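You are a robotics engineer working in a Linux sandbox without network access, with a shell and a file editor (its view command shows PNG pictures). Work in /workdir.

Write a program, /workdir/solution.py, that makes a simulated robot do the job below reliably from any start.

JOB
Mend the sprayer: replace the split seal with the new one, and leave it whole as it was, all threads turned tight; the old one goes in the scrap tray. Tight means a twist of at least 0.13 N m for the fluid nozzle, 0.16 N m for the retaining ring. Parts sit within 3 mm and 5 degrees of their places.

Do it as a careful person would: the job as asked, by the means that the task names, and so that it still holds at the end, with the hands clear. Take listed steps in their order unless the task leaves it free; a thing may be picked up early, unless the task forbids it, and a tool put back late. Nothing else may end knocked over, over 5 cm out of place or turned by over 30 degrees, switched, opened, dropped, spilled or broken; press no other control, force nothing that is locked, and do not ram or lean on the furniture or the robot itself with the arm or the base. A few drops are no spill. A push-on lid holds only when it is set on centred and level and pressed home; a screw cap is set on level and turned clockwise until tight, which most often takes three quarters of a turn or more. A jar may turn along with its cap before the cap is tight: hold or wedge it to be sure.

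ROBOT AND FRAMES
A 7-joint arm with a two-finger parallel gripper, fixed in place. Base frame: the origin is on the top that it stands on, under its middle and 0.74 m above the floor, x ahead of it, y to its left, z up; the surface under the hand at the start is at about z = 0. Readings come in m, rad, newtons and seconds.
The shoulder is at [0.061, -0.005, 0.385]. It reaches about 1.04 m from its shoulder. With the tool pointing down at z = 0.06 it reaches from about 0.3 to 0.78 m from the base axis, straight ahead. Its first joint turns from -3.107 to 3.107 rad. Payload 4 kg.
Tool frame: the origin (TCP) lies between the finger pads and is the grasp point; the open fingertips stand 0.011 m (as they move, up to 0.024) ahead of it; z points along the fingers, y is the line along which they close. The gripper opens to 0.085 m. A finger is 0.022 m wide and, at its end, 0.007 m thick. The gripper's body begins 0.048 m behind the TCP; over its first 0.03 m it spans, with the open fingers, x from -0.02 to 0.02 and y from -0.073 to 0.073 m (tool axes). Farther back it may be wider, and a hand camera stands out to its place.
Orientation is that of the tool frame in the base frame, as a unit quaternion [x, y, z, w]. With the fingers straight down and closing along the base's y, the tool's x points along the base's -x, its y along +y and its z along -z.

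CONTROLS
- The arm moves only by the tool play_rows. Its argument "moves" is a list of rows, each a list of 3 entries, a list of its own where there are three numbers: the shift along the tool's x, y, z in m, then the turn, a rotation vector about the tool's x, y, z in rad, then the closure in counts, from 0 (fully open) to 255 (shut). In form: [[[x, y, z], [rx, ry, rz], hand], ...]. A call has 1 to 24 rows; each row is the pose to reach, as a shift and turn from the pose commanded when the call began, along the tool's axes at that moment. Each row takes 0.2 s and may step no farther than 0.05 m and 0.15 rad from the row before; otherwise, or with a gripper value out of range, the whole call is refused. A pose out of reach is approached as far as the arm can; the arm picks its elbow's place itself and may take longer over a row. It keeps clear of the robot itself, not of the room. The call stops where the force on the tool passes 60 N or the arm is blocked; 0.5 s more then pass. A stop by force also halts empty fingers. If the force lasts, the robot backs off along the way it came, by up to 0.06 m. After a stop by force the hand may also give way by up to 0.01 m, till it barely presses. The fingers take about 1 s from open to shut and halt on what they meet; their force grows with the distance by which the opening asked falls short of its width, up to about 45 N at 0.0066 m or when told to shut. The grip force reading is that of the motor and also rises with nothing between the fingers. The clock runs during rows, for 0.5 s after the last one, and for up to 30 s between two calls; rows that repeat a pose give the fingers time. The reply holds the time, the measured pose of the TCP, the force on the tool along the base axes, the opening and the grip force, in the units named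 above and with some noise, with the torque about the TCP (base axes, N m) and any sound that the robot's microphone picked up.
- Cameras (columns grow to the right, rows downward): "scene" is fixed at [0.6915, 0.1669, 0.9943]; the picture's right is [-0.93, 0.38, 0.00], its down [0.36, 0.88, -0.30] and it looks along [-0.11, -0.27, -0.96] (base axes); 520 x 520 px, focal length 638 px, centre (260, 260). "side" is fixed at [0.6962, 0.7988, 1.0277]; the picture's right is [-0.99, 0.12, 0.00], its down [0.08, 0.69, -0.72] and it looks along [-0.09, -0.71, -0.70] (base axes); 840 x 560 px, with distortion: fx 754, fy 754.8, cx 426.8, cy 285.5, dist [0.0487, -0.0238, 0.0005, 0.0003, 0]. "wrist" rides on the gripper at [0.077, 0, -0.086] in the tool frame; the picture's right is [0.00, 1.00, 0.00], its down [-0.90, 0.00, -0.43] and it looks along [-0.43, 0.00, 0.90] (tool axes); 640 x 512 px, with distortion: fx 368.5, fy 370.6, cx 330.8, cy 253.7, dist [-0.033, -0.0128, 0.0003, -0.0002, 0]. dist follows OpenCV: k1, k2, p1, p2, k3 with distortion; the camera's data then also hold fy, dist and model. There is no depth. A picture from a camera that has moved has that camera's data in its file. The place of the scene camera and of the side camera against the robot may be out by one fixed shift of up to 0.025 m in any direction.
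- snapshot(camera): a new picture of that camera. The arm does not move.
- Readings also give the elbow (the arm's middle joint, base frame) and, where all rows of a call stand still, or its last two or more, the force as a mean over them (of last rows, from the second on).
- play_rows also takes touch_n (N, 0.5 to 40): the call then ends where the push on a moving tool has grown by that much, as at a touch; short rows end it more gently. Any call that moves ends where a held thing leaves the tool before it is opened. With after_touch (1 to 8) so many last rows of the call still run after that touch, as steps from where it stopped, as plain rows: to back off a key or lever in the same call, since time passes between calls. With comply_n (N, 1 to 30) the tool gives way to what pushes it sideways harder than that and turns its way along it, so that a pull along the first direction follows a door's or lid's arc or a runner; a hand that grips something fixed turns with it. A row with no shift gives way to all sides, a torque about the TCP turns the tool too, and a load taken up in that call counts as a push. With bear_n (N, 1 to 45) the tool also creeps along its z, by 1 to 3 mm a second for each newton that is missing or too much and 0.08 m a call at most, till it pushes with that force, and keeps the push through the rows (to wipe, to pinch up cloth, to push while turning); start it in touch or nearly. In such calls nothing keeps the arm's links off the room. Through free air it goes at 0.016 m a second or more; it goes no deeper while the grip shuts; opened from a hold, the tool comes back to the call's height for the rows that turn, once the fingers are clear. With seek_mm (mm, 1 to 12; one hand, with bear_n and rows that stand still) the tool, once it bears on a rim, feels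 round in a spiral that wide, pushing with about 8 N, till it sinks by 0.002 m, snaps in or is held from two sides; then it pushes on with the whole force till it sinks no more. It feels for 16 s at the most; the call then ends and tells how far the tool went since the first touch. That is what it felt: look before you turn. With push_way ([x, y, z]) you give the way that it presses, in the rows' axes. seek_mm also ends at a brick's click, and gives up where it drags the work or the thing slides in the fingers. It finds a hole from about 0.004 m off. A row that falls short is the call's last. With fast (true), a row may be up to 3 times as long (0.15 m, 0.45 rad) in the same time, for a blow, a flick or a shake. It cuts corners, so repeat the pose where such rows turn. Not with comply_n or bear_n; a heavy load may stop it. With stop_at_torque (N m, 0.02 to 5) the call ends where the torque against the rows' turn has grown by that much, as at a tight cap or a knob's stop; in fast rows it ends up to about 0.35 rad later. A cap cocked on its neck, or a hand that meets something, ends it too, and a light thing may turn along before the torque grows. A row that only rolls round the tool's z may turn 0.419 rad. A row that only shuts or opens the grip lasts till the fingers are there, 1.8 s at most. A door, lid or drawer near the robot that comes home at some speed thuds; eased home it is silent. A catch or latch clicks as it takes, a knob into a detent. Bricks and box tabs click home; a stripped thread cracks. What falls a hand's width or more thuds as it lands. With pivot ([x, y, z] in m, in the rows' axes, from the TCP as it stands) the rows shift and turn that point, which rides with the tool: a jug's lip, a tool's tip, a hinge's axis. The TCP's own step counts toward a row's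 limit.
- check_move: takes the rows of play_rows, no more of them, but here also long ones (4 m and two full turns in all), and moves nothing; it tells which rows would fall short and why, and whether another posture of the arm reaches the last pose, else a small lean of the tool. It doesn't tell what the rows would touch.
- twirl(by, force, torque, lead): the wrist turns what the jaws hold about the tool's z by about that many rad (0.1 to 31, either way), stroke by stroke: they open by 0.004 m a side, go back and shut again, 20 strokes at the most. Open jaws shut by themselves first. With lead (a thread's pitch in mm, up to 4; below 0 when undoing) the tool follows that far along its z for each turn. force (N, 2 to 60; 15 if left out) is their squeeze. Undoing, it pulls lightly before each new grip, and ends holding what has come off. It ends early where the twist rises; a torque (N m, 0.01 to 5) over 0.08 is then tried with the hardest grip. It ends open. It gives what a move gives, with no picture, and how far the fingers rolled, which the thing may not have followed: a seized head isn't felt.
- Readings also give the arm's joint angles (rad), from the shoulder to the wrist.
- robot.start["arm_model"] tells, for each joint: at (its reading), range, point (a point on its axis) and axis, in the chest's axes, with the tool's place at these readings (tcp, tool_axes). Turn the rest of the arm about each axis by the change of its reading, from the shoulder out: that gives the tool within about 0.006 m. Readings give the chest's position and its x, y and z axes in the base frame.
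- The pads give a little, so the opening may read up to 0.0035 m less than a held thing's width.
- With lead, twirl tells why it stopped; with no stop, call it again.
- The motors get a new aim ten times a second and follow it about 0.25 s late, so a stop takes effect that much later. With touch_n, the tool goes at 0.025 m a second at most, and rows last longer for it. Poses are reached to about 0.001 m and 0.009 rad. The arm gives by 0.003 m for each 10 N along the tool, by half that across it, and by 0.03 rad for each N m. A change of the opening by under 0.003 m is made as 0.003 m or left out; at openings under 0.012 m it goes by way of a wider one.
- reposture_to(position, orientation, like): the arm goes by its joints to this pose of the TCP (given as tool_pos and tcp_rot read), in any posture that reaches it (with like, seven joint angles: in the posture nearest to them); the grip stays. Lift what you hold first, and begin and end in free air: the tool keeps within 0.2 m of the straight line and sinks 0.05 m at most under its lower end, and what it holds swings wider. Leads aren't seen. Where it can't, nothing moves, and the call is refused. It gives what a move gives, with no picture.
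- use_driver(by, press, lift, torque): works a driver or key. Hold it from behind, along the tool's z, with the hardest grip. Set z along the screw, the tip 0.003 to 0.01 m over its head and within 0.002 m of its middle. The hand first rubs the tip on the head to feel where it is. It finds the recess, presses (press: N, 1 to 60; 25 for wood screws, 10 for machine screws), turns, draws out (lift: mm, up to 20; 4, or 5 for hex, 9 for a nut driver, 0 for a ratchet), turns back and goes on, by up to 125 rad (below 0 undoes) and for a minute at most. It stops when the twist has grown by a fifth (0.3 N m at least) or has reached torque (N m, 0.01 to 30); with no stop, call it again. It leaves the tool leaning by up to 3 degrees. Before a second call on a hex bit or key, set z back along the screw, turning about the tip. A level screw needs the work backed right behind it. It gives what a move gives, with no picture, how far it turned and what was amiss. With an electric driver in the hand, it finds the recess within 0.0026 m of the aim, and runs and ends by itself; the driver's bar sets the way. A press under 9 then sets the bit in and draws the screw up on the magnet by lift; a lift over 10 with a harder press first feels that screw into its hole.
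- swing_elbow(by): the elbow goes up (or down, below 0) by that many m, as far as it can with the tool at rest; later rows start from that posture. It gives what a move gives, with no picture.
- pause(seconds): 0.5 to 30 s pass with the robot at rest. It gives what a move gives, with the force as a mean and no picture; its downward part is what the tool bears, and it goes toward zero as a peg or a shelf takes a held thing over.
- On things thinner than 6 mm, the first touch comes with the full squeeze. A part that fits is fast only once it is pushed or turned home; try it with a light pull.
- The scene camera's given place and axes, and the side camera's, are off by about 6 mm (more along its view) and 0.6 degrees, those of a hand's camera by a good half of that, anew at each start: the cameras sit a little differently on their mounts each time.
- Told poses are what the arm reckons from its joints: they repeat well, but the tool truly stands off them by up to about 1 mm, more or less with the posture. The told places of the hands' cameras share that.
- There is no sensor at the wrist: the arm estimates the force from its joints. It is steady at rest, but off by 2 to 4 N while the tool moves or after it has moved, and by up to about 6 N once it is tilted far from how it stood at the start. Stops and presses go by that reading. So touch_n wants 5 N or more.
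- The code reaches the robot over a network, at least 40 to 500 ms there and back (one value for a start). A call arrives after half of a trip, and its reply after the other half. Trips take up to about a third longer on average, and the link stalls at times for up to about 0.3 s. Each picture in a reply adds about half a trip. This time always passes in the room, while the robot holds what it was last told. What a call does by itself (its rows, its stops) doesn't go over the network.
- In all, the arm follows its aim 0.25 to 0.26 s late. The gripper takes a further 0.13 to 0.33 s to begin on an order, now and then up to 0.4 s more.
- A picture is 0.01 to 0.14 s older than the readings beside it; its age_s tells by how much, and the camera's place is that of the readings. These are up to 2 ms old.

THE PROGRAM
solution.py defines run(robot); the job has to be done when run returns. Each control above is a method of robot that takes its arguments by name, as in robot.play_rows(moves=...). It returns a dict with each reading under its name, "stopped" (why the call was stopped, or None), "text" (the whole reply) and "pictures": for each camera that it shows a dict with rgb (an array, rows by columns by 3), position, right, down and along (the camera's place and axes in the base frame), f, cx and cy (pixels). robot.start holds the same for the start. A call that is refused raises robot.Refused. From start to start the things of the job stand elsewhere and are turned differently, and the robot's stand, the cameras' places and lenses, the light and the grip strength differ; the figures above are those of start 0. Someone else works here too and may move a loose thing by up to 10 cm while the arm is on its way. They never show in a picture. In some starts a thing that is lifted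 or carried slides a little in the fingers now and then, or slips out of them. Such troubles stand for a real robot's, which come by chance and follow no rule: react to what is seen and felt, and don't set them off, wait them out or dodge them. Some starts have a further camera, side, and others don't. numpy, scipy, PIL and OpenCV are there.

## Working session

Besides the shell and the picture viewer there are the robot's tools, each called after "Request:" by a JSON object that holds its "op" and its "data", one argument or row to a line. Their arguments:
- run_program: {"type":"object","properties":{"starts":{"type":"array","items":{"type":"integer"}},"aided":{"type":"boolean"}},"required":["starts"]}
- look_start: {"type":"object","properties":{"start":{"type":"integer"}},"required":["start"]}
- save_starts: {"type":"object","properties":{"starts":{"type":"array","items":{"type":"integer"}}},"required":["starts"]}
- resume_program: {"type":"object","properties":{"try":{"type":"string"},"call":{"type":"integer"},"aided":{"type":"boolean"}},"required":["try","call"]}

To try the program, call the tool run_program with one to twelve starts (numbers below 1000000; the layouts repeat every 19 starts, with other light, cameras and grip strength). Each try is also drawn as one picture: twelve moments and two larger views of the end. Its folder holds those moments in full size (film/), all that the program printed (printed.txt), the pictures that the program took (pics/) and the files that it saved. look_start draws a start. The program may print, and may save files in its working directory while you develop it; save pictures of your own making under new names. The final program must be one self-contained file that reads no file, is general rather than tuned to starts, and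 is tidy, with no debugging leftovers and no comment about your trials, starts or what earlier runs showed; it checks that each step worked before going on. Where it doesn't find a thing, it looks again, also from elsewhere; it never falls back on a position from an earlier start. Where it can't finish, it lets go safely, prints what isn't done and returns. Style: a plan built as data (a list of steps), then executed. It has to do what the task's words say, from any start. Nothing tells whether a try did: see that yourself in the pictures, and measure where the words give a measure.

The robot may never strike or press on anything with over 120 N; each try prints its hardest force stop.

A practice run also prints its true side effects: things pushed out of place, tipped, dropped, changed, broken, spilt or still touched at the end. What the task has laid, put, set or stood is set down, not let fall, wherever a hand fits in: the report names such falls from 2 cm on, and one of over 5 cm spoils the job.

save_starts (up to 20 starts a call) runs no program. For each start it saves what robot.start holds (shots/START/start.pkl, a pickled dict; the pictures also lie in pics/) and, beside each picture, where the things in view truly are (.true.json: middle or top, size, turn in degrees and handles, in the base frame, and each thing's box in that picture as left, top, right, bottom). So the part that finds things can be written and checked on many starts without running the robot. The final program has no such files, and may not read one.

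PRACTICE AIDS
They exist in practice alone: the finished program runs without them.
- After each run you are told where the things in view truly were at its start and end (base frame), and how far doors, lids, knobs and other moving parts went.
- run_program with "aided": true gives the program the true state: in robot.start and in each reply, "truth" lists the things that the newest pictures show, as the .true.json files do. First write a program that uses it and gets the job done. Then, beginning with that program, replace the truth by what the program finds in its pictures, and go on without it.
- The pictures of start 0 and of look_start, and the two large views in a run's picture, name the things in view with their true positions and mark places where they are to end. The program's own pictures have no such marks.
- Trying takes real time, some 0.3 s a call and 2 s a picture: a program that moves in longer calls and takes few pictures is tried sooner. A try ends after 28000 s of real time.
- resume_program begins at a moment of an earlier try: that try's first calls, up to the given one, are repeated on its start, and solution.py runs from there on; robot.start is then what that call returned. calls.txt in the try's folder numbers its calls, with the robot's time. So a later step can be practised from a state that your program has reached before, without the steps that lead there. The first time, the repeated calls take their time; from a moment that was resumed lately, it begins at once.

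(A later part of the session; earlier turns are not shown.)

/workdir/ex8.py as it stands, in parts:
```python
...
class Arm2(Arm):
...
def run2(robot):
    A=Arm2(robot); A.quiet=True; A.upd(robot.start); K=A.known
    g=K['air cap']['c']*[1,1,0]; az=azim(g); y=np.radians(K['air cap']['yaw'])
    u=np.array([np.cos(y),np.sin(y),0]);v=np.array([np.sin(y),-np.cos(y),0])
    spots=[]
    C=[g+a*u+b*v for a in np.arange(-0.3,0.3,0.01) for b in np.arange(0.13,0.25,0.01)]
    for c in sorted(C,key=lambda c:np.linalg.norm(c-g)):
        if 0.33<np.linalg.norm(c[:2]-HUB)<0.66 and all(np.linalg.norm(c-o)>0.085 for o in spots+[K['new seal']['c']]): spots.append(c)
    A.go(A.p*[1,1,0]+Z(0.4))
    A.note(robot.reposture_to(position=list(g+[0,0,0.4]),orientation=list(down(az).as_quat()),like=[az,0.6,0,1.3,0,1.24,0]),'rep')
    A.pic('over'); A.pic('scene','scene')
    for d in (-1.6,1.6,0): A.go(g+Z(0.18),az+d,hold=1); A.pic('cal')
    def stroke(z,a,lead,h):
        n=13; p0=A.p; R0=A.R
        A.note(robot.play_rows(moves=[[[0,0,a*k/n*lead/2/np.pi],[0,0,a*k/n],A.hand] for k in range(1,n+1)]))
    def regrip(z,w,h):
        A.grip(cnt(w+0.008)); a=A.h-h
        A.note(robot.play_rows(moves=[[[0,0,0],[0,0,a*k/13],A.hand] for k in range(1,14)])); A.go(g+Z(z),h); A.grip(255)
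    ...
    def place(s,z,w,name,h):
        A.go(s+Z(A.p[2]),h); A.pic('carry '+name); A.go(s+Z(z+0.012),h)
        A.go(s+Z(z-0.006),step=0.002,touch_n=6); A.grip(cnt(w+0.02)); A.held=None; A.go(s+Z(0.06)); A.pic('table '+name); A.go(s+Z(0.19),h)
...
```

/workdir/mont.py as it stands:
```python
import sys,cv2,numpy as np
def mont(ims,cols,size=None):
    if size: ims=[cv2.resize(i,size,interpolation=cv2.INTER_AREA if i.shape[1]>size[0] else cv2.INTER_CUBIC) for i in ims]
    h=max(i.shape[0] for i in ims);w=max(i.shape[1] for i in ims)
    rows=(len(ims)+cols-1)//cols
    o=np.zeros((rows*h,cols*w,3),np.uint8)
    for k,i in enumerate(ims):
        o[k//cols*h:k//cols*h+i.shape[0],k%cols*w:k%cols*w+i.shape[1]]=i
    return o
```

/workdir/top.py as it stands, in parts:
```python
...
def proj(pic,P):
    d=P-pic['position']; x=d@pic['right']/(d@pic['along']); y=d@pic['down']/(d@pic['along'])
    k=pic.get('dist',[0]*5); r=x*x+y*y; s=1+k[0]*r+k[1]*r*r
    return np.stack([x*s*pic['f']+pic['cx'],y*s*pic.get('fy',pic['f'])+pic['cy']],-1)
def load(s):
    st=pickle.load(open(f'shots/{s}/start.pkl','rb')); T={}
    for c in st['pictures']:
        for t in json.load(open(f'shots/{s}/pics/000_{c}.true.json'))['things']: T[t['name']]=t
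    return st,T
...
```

```bash
cd /workdir; python3 - <<'E'
from mont import *
import glob
ims=[]
for s,pat,box in [(19,'*held air cap',0),(19,'*slid fluid*',0),(19,'*held fluid*',0),(19,'*held new*',0),(29,'*gun air cap',0),(38,'*gun air cap',0)]:
    for f in sorted(glob.glob(f'runs/014_start{s}/{pat}.png'))[:2]:
        i=cv2.imread(f)
        i=i[250:440,240:430] if 'gun' not in f else i[200:390,240:430]
        i=cv2.resize(i,None,fx=2.5,fy=2.5,interpolation=cv2.INTER_CUBIC); cv2.putText(i,f[14:-4],(5,18),0,0.6,(0,255,255),2); ims.append(i)
cv2.imwrite('v/s.png',mont(ims,4))
E
```

```text
(no output)
```

View /workdir/v/s.png

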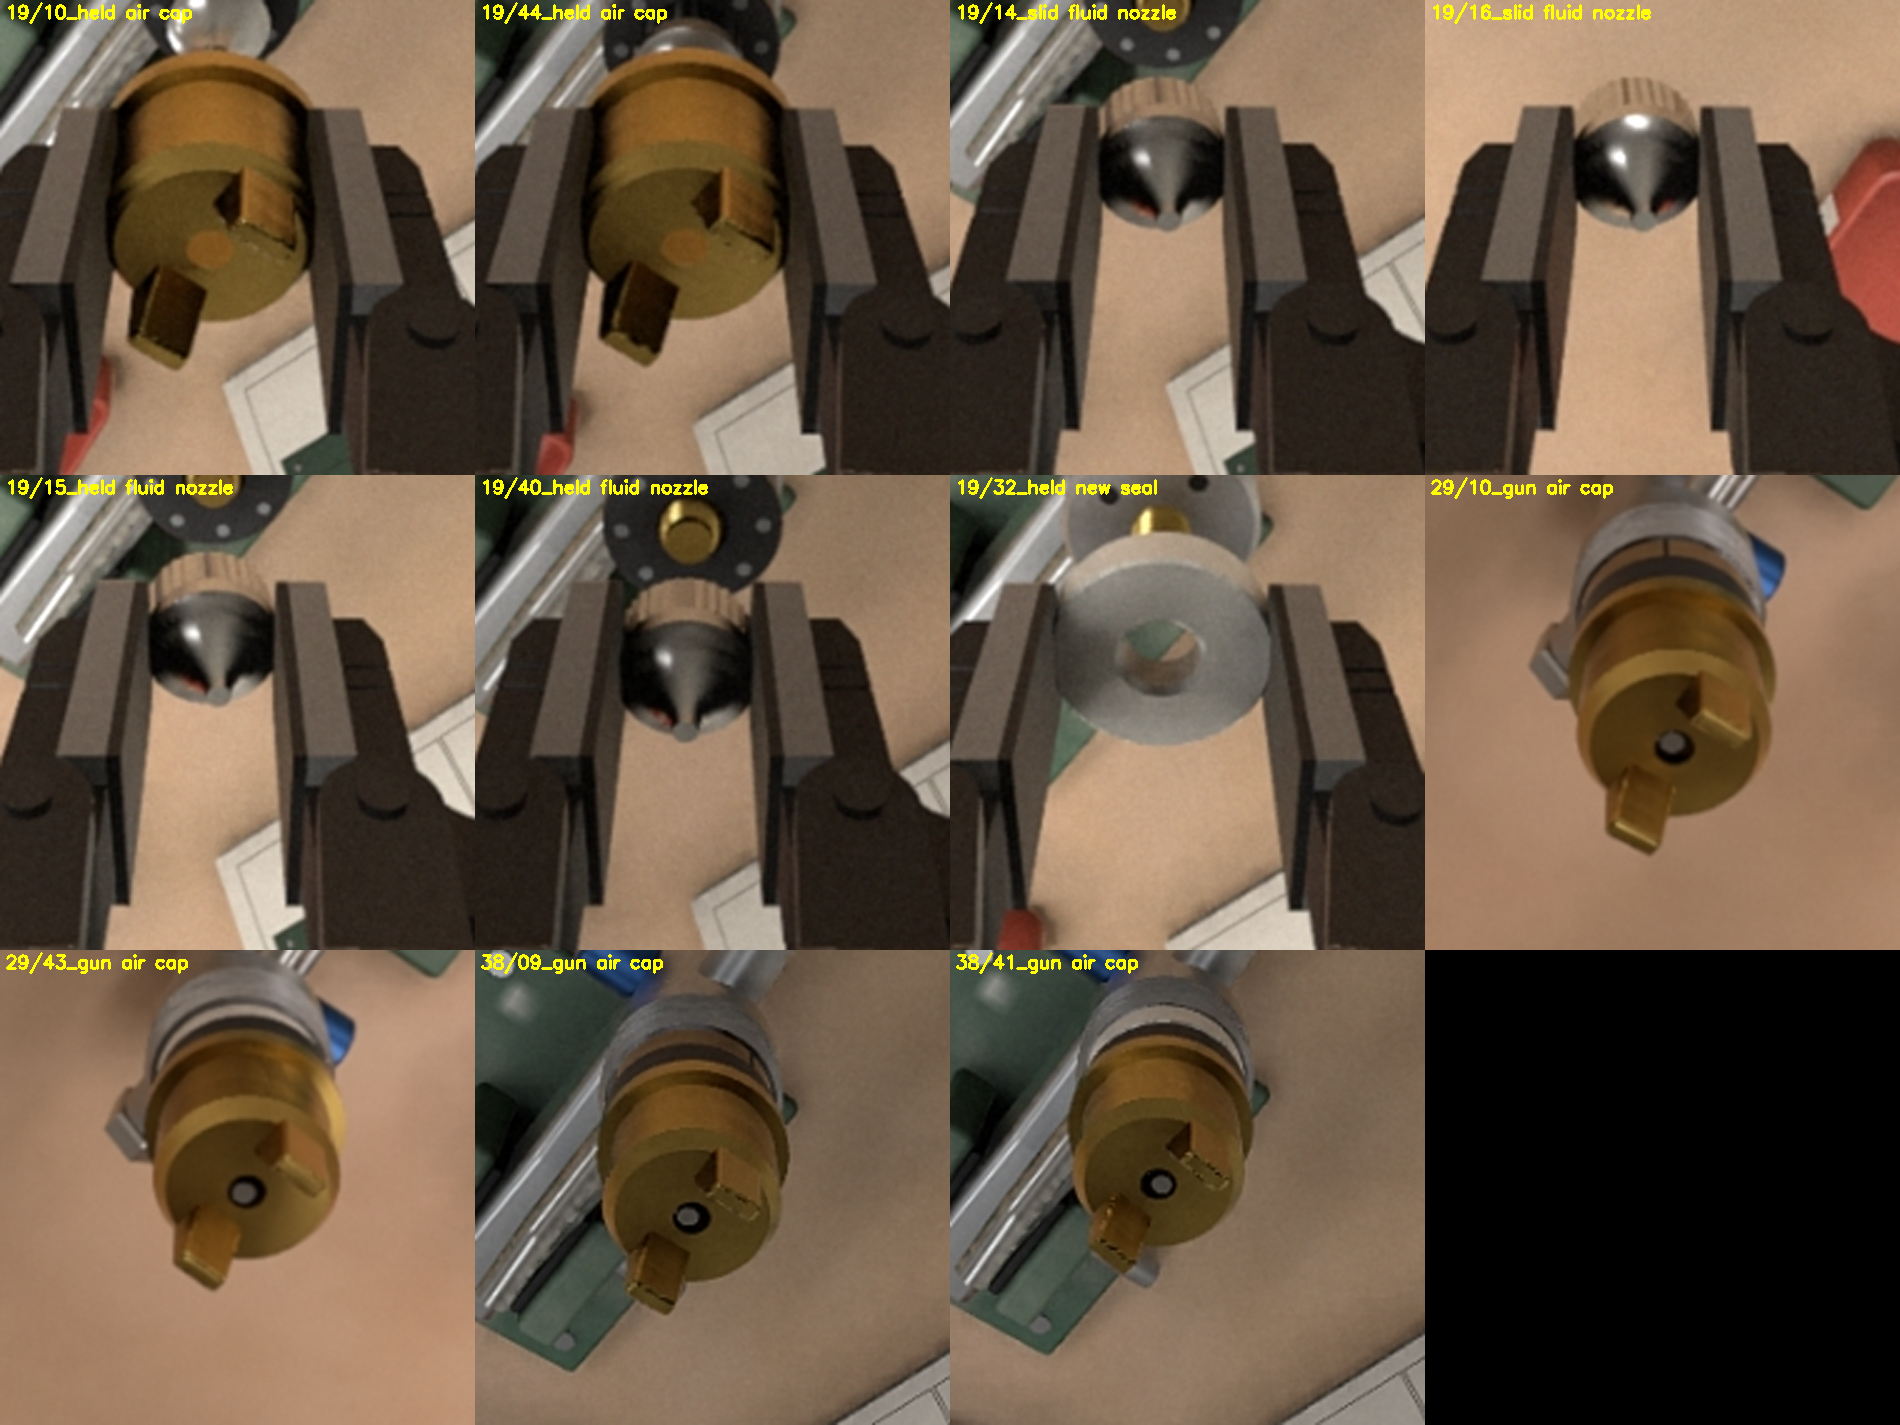

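```bash
cd /workdir; cat > data.py <<'E'
import glob,pickle,numpy as np,cv2,os
from scipy.spatial.transform import Rotation as Rot
from mont import mont
np.set_printoptions(suppress=True,precision=3,linewidth=200)
RUNS=sorted(glob.glob('runs/01[34]_*'))
def shots(d,pat):
    out=[]
    for f in sorted(glob.glob(f'{d}/*_{pat}.pkl')):
        rep,last=pickle.load(open(f,'rb'))
        out.append((f,list(rep['pictures'].values())[0],last,{t['name']:t for t in rep.get('truth',[])}))
    return out
def label(i,t):
    i=np.ascontiguousarray(i); cv2.putText(i,t,(3,14),0,0.5,(0,255,255),1); return i
E
python3 - <<'E'
from data import *
from top import proj
ims=[]
for name in ['new seal','air baffle','fluid nozzle','air cap','retaining ring']:
  for pat,r in (('table',50),('find',32)):
    if pat=='find' and name not in('new seal','fluid nozzle'): continue
    for d in RUNS[:12]:
        S=shots(d,f'{pat} {name}')
        if not S or name not in S[-1][3]: ims.append(np.zeros((150,150,3),np.uint8)); continue
        f,pic,last,T=S[-1]; r2=r+15*('ring' in name)
        c=proj(pic,np.array(T[name]['centre'])).astype(int)
        ims.append(label(cv2.resize(pic['rgb'][c[1]-r2:c[1]+r2,c[0]-r2:c[0]+r2,::-1],(150,150),interpolation=cv2.INTER_CUBIC),d[14:]))
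cv2.imwrite('v/s.png',mont(ims,12))
E
```

```text
(no output)
```

View /workdir/v/s.png

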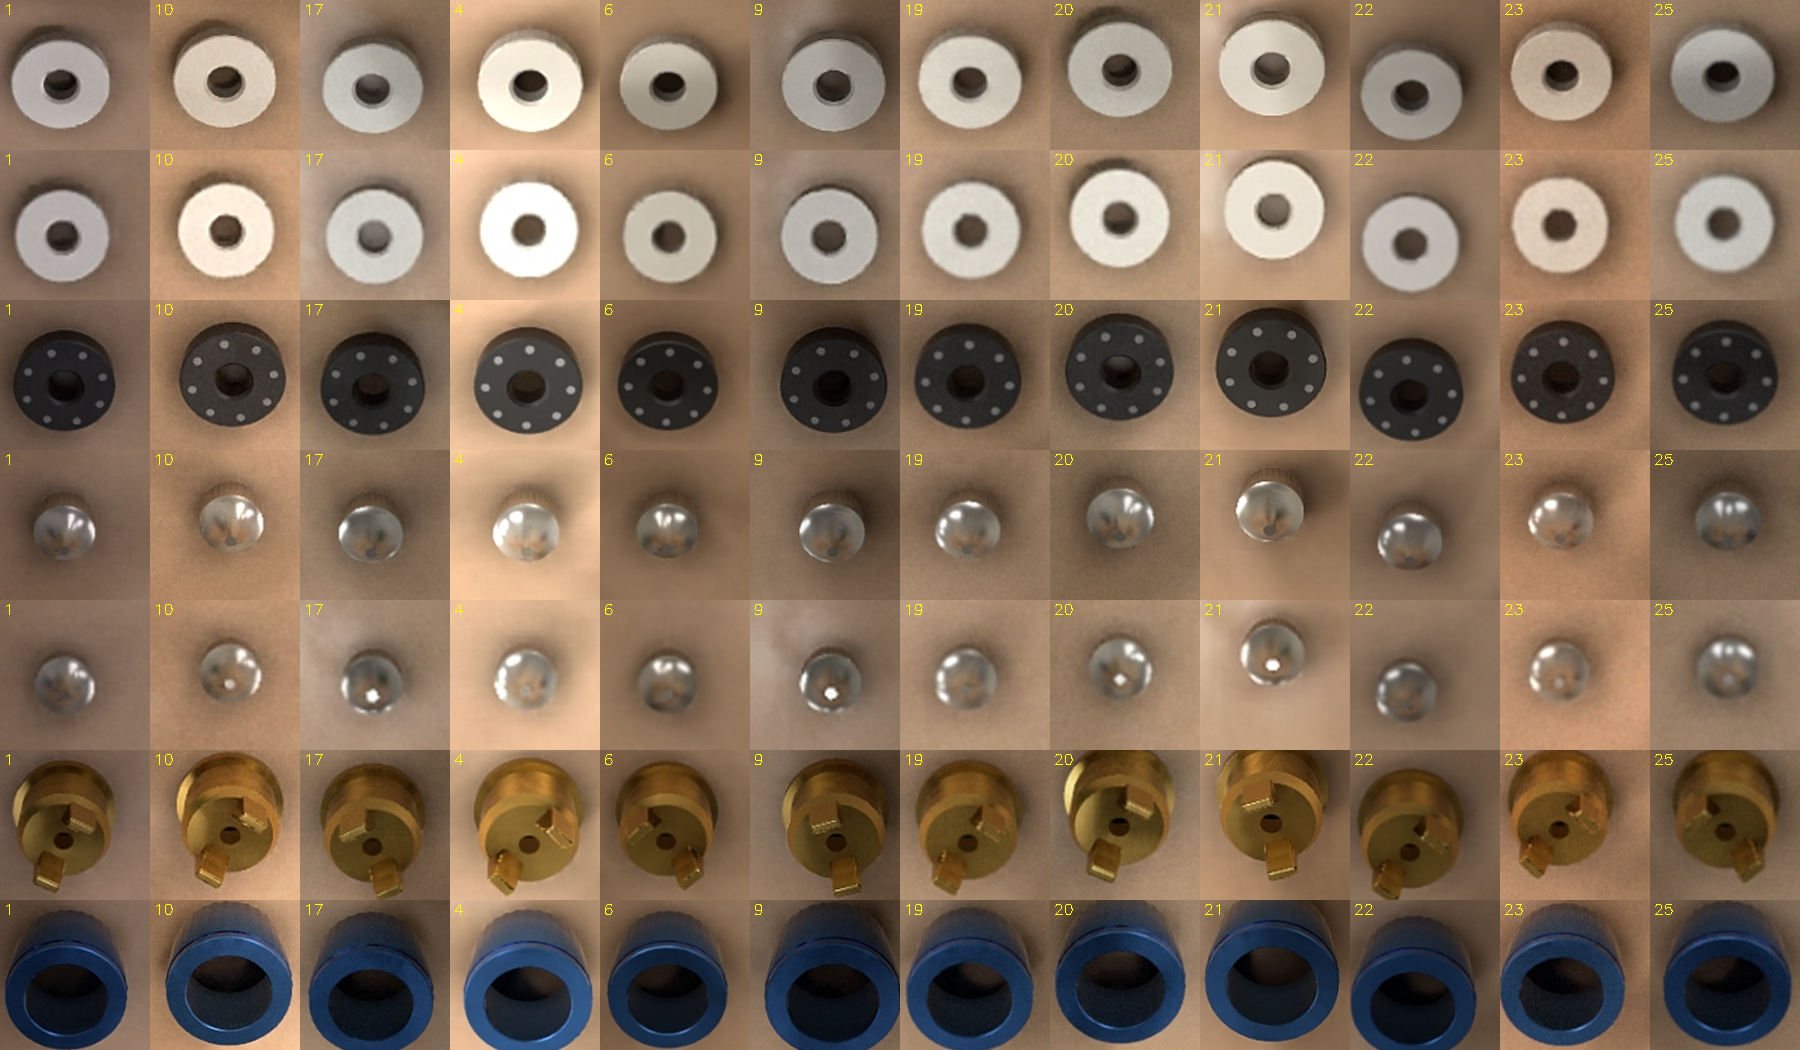

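```bash
cd /workdir; mkdir -p src; cat > src/10_view.py <<'E'
# ---------------------------------------------------------------- pictures

def sample(image, px):
    """Bilinear look-up of an image at pixel positions of any shape (..., 2)."""
    flat = np.asarray(px, np.float32).reshape(-1, 2)
    rows = -(-len(flat) // 1024)
    grid = np.zeros((rows * 1024, 2), np.float32)
    grid[:len(flat)] = flat
    got = cv2.remap(image, grid.reshape(rows, 1024, 2), None, cv2.INTER_LINEAR)
    return got.reshape(rows * 1024, -1)[:len(flat)].reshape(px.shape[:-1] + image.shape[2:])


class View:
    """A picture with its camera. A wrist picture also knows where the hand was."""

    def __init__(self, picture, hand=None, mount=np.zeros(6)):
        self.rgb = np.ascontiguousarray(picture["rgb"])
        self.told_place = np.array(picture["position"], float)
        self.told_axes = Rot.from_matrix(
            np.stack([picture[k] for k in ("right", "down", "along")], 1)).as_matrix()
        self.focal = np.array([picture["f"], picture.get("fy", picture["f"])], float)
        self.centre = np.array([picture["cx"], picture["cy"]], float)
        self.dist = np.array(picture.get("dist", np.zeros(5)), float)
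        self.hand = hand
        self.set_mount(mount)
        self.clear = np.ones(self.rgb.shape[:2], np.float32)
        self.clear[:3] = self.clear[-3:] = self.clear[:, :3] = self.clear[:, -3:] = 0
        if hand is not None:
            self.hide_fingers()

    def set_mount(self, mount):
        """Correct the told camera pose by a shift and a turn in its own axes."""
        self.place = self.told_place + self.told_axes @ mount[:3]
        self.axes = self.told_axes @ cv2.Rodrigues(np.array(mount[3:], float))[0]

    def hide_fingers(self):
        half, tip = self.hand.width / 2, tip_reach(self.hand.width)
        boxes = [((-0.0118, 0.0118), (half - 0.0006, half + 0.0095), (-0.02, tip + 0.0008)),
                 ((-0.0118, 0.0118), (half, half + 0.018), (-0.03, tip - 0.012)),
                 ((-0.018, 0.018), (half, half + 0.032), (-0.045, tip - 0.036)),
                 ((-0.02, 0.02), (0.0, 0.075), (-0.06, -0.047))]
        for box in boxes:
            for side in (1, -1):
                corners = np.array(list(itertools.product(*box))) * [1, side, 1]
                px = self.pixel(self.hand.place + self.hand.turn.apply(corners))
                cv2.fillConvexPoly(self.clear, cv2.convexHull(np.int32(np.round(px))), 0)

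    def pixel(self, points):
        local = (points - self.place) @ self.axes
        xy = np.clip(local[..., :2] / np.maximum(local[..., 2:], 1e-3), -1.6, 1.6)
        k1, k2, p1, p2, k3 = self.dist
        x, y = xy[..., 0], xy[..., 1]
        r2 = x * x + y * y
        bend = 1 + r2 * (k1 + r2 * (k2 + r2 * k3))
        bent = np.stack([x * bend + 2 * p1 * x * y + p2 * (r2 + 2 * x * x),
                         y * bend + 2 * p2 * x * y + p1 * (r2 + 2 * y * y)], -1)
        return bent * self.focal + self.centre

    def on_level(self, px, z):
        """Where the rays through these pixels meet the level plane at height z."""
        px = np.asarray(px, float)
        xy = cv2.undistortPoints(((px - self.centre) / self.focal).reshape(-1, 1, 2),
                                 np.eye(3), self.dist).reshape(-1, 2)
        rays = np.c_[xy, np.ones(len(xy))] @ self.axes.T
        reach = (z - self.place[2]) / np.minimum(rays[:, 2:], -0.05)
        return (self.place + rays * reach).reshape(px.shape[:-1] + (3,))

    def sees(self, points):
        return sample(self.clear, self.pixel(points)) > 0.99

    @cached_property
    def log(self):
        return np.log(cv2.GaussianBlur(self.rgb.astype(np.float32), (0, 0), 0.8) + 20)

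    @cached_property
    def slopes(self):
        """Colour gradients along the columns and the rows."""
        return [cv2.Sobel(self.log, cv2.CV_32F, *d, scale=0.125) for d in ((1, 0), (0, 1))]

    def contrast(self, px, normal):
        """How strong an edge with this normal is at these pixels, from 0 to 1."""
        gx, gy = (sample(g, px) for g in self.slopes)
        nx, ny = normal[..., :1], normal[..., 1:]
        across = np.linalg.norm(gx * nx + gy * ny, axis=-1)
        along = np.linalg.norm(gx * ny - gy * nx, axis=-1)
        strength = np.maximum(across - 0.5 * along, 0)
        return strength / (strength + 0.06) * (sample(self.clear, px) > 0.99)

    def trace(self, outline):
        """The pixels and unit normals of an outline of points and tangents."""
        points, tangents = outline
        px = self.pixel(points)
        way = self.pixel(points + 1e-4 * tangents) - px
        way /= np.linalg.norm(way, axis=-1, keepdims=True) + 1e-12
        return px, np.stack([way[..., 1], -way[..., 0]], -1)

    def edges_near(self, px, normal, reach):
        """The strongest edge within reach pixels along each normal, with its weight."""
        steps = np.arange(-reach, reach + 0.01, 0.25)
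        lines = px[:, None] + steps[:, None] * normal[:, None]
        got = self.contrast(lines, normal[:, None])
        best = np.argmax(got * (1 - 0.15 * (steps / reach) ** 2), 1)
        inner = np.clip(best, 1, len(steps) - 2)
        a, b, c = (got[np.arange(len(px)), inner + k] for k in (-1, 0, 1))
        shift = steps[inner] + 0.25 * np.clip(0.5 * (c - a) / (2 * b - a - c + 1e-6), -2, 2)
        usable = (best == inner) & (a > 0) & (c > 0)
        return px + shift[:, None] * normal, b * usable


def fit_edges(trace, views, start, spread, reaches=(3, 2, 1.5, 1.5)):
    """Move the parameters till the traced outlines lie on edges in all views.

    trace(parameters) gives pixels and normals for each view; spread is how far each
    parameter may plausibly lie from its start. Returns the parameters and the mean
    contrast along the outlines where they can be seen.
    """
    start, spread = np.array(start, float), np.array(spread, float)
    step = np.zeros(len(start))
    for reach in reaches:
        lines = trace(start + step * spread)
        found = [v.edges_near(px, n, reach) for v, (px, n) in zip(views, lines)]
        goal, weight = (np.concatenate(x) for x in zip(*found))
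        normal = np.concatenate([n for _, n in lines])

        def miss(s):
            px = np.concatenate([p for p, _ in trace(start + s * spread)])
            return ((px - goal) * normal).sum(1)

        now = miss(step)
        slope = np.stack([(miss(step + 0.01 * e) - now) / 0.01 for e in np.eye(len(step))], 1)
        change = np.zeros(len(step))
        for _ in range(6):
            w = weight ** 2 / (1 + ((now + slope @ change) / 0.5) ** 2)
            change = -np.linalg.solve((slope.T * w) @ slope + np.eye(len(step)),
                                      (slope.T * w) @ now + step)
        step += change
    best = start + step * spread
    lines = trace(best)
    total = sum(v.contrast(px, n).sum() for v, (px, n) in zip(views, lines))
    seen = sum((sample(v.clear, px) > 0.99).sum() for v, (px, _) in zip(views, lines))
    return best, float(total / max(seen, 0.4 * sum(len(px) for px, _ in lines)))


def arc(radius, z, middle=0.0, span=360):
    """Points and tangents of a level arc round the z axis; angles in degrees."""
    count = max(8, int(radius * span * 14))
    a = np.radians(middle + span * ((np.arange(count) + 0.5) / count - 0.5))
    ways = np.stack([np.cos(a), np.sin(a), 0 * a], 1)
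    return ways * radius + [0, 0, z], np.cross([0, 0, 1], ways)
E
cat > vis0.py <<'E'
from data import *
import itertools,collections
from functools import cached_property
Hand=collections.namedtuple('Hand','place turn width')
def tip_reach(w): return -0.0317+np.sqrt(0.0565**2-(w/2-0.0055)**2)
exec(open('src/10_view.py').read())
def mk(s,mount=np.zeros(6)):
    f,pic,last,T=s
    v=View(pic,Hand(np.array(last['tool_pos']),Rot.from_quat(last['tcp_rot']),last['width']),mount); v.T=T; v.f=f; v.last=last; return v
def outl(arcs,c,eye):
    a=np.degrees(np.arctan2(eye[1]-c[1],eye[0]-c[0]))
    o=[arc(r,z,a+m,s) for r,z,m,s in arcs]
    return np.concatenate([p for p,t in o]),np.concatenate([t for p,t in o])
def search(v,o,c,half,step):
    g=np.arange(-half,half+1e-9,step); G=np.stack(np.meshgrid(g,g,[0]),-1).reshape(-1,3)+c
    px,n=v.trace((o[0]+G[:,None],o[1])); s=v.contrast(px,n).mean(1); return G[s.argmax()],s.max()
def draw(v,o,size=90,z=4,c=None):
    px=v.pixel(o); c=px.mean(0).astype(int) if c is None else c
    M=np.array([[z,0,-(c[0]-size/2)*z],[0,z,-(c[1]-size/2)*z]],float)
    rgb=np.clip(v.rgb[...,::-1]*(1.0*160/v.rgb.mean()),0,255).astype(np.uint8)
    im=cv2.warpAffine(rgb,M,(int(size*z),int(size*z)),flags=cv2.INTER_CUBIC)
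    m=cv2.warpAffine(v.clear,M,(int(size*z),int(size*z)))<0.5; im[m,2]=np.minimum(im[m,2].astype(int)+50,255)
    for p in px@M[:,:2].T+M[:,2]: cv2.circle(im,tuple(np.round(p).astype(int)),1,(0,255,0),-1)
    return im
E
cat > cal1.py <<'E'
from vis0 import *
RING=[(0.0218,0.033,180,200),(0.0147,0.033,0,360)]
SEAL=[(0.0153,0.008,0,360),(0.0053,0.008,0,360)]
M={};ims=[]
for d in RUNS:
    V=[mk(s) for s in shots(d,'over')+shots(d,'cal')]
    g=np.array(V[1].T['air cap']['centre'])*[1,1,0]+[0,0,0.09]
    seen=[]
    for v in V:
        o=outl(RING,g,v.place); c,s=search(v,o,g,0.008,0.0005); seen.append(v.pixel(c+[0,0,0.033]))
    from scipy.optimize import least_squares
    sp=np.array([0.002]*3+[0.005]*3+[0.01]*2)
    def res(x):
        x=x*sp; r=[]
        for v,p in zip(V,seen): v.set_mount(x[:6]); r.append(v.pixel(g+[x[6],x[7],0.033])-p)
        return np.r_[np.concatenate(r),x/sp]
    x0=least_squares(res,np.zeros(8)).x*sp
    O=[outl(RING,g,v.place) for v in V]
    def tr(x):
        out=[]
        for v,o in zip(V,O): v.set_mount(x[:6]); out.append(v.trace((o[0]+g+[x[6],x[7],0],o[1])))
        return out
    x,s=fit_edges(tr,V,x0,sp); tr(x)
    print(d[5:],x*1000,round(s,2)); M[d]=x
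    if len(ims)<8: ims+=[draw(v,o[0]+g+[x[6],x[7],0],150,3) for v,o in zip(V,O)]
pickle.dump(M,open('M0.pkl','wb')); cv2.imwrite('v/s.png',mont(ims,4))
E
time python3 cal1.py
```

```text
013_start1 [ 2.998 -0.599 -7.747 -4.923  3.766  0.5   -2.176  0.405] 0.7
013_start10 [-0.128 -0.635 -2.163 -3.095  3.384  1.499  1.614 -1.181] 0.7
013_start17 [ 0.955 -4.504 -3.726 -5.947  1.48   0.206  1.145 -0.348] 0.69
013_start4 [-2.272 -2.954  2.209 -4.229 -0.218  1.059  1.493  1.216] 0.69
013_start6 [ 2.802 -3.269 -2.908 -5.008 -5.457 -4.404  0.347  2.352] 0.52
013_start9 [-1.33  -1.268  0.088  0.88   2.296  1.758  0.905 -1.156] 0.69
014_start19 [ 2.014 -0.179 -1.27  -3.268  2.061 -0.218 -1.532  0.423] 0.68
014_start20 [0.671 2.774 1.729 2.06  2.662 0.647 0.324 1.111] 0.68
014_start21 [ 2.481  2.451  6.045 -9.897 -2.692 -3.139  1.368 -0.154] 0.69
014_start22 [ 3.69  -3.332 -3.293  0.546  6.092  1.177 -0.515  0.847] 0.69
014_start23 [ 3.724  1.374 -3.852 -3.16   4.948  0.408 -0.353 -0.032] 0.69
014_start25 [ 0.709 -0.601 -0.953 -7.394  0.745 -0.208  1.269 -0.975] 0.69
014_start28 [-4.251 -0.077  6.738 -5.412 -2.271  1.179  0.847 -0.738] 0.67
014_start29 [-2.925  1.843  3.757 -3.333  1.014  2.124  1.465  1.235] 0.69
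014_start30 [ 0.413 -1.63  -4.114 -1.354  2.063  0.676  1.47   0.544] 0.71
014_start36 [ 4.023  2.025  1.587  0.037 -2.193 -3.334 -1.063  0.742] 0.68
014_start37 [ 1.466 -2.27  -0.774 -3.248  0.974 -0.237  1.03   1.2  ] 0.68
014_start38 [ 2.783  0.453 -7.324 -6.449  0.207 -1.852 -0.225  1.202] 0.7
real	0m3.298s
user	0m3.255s
sys	0m0.304s
```

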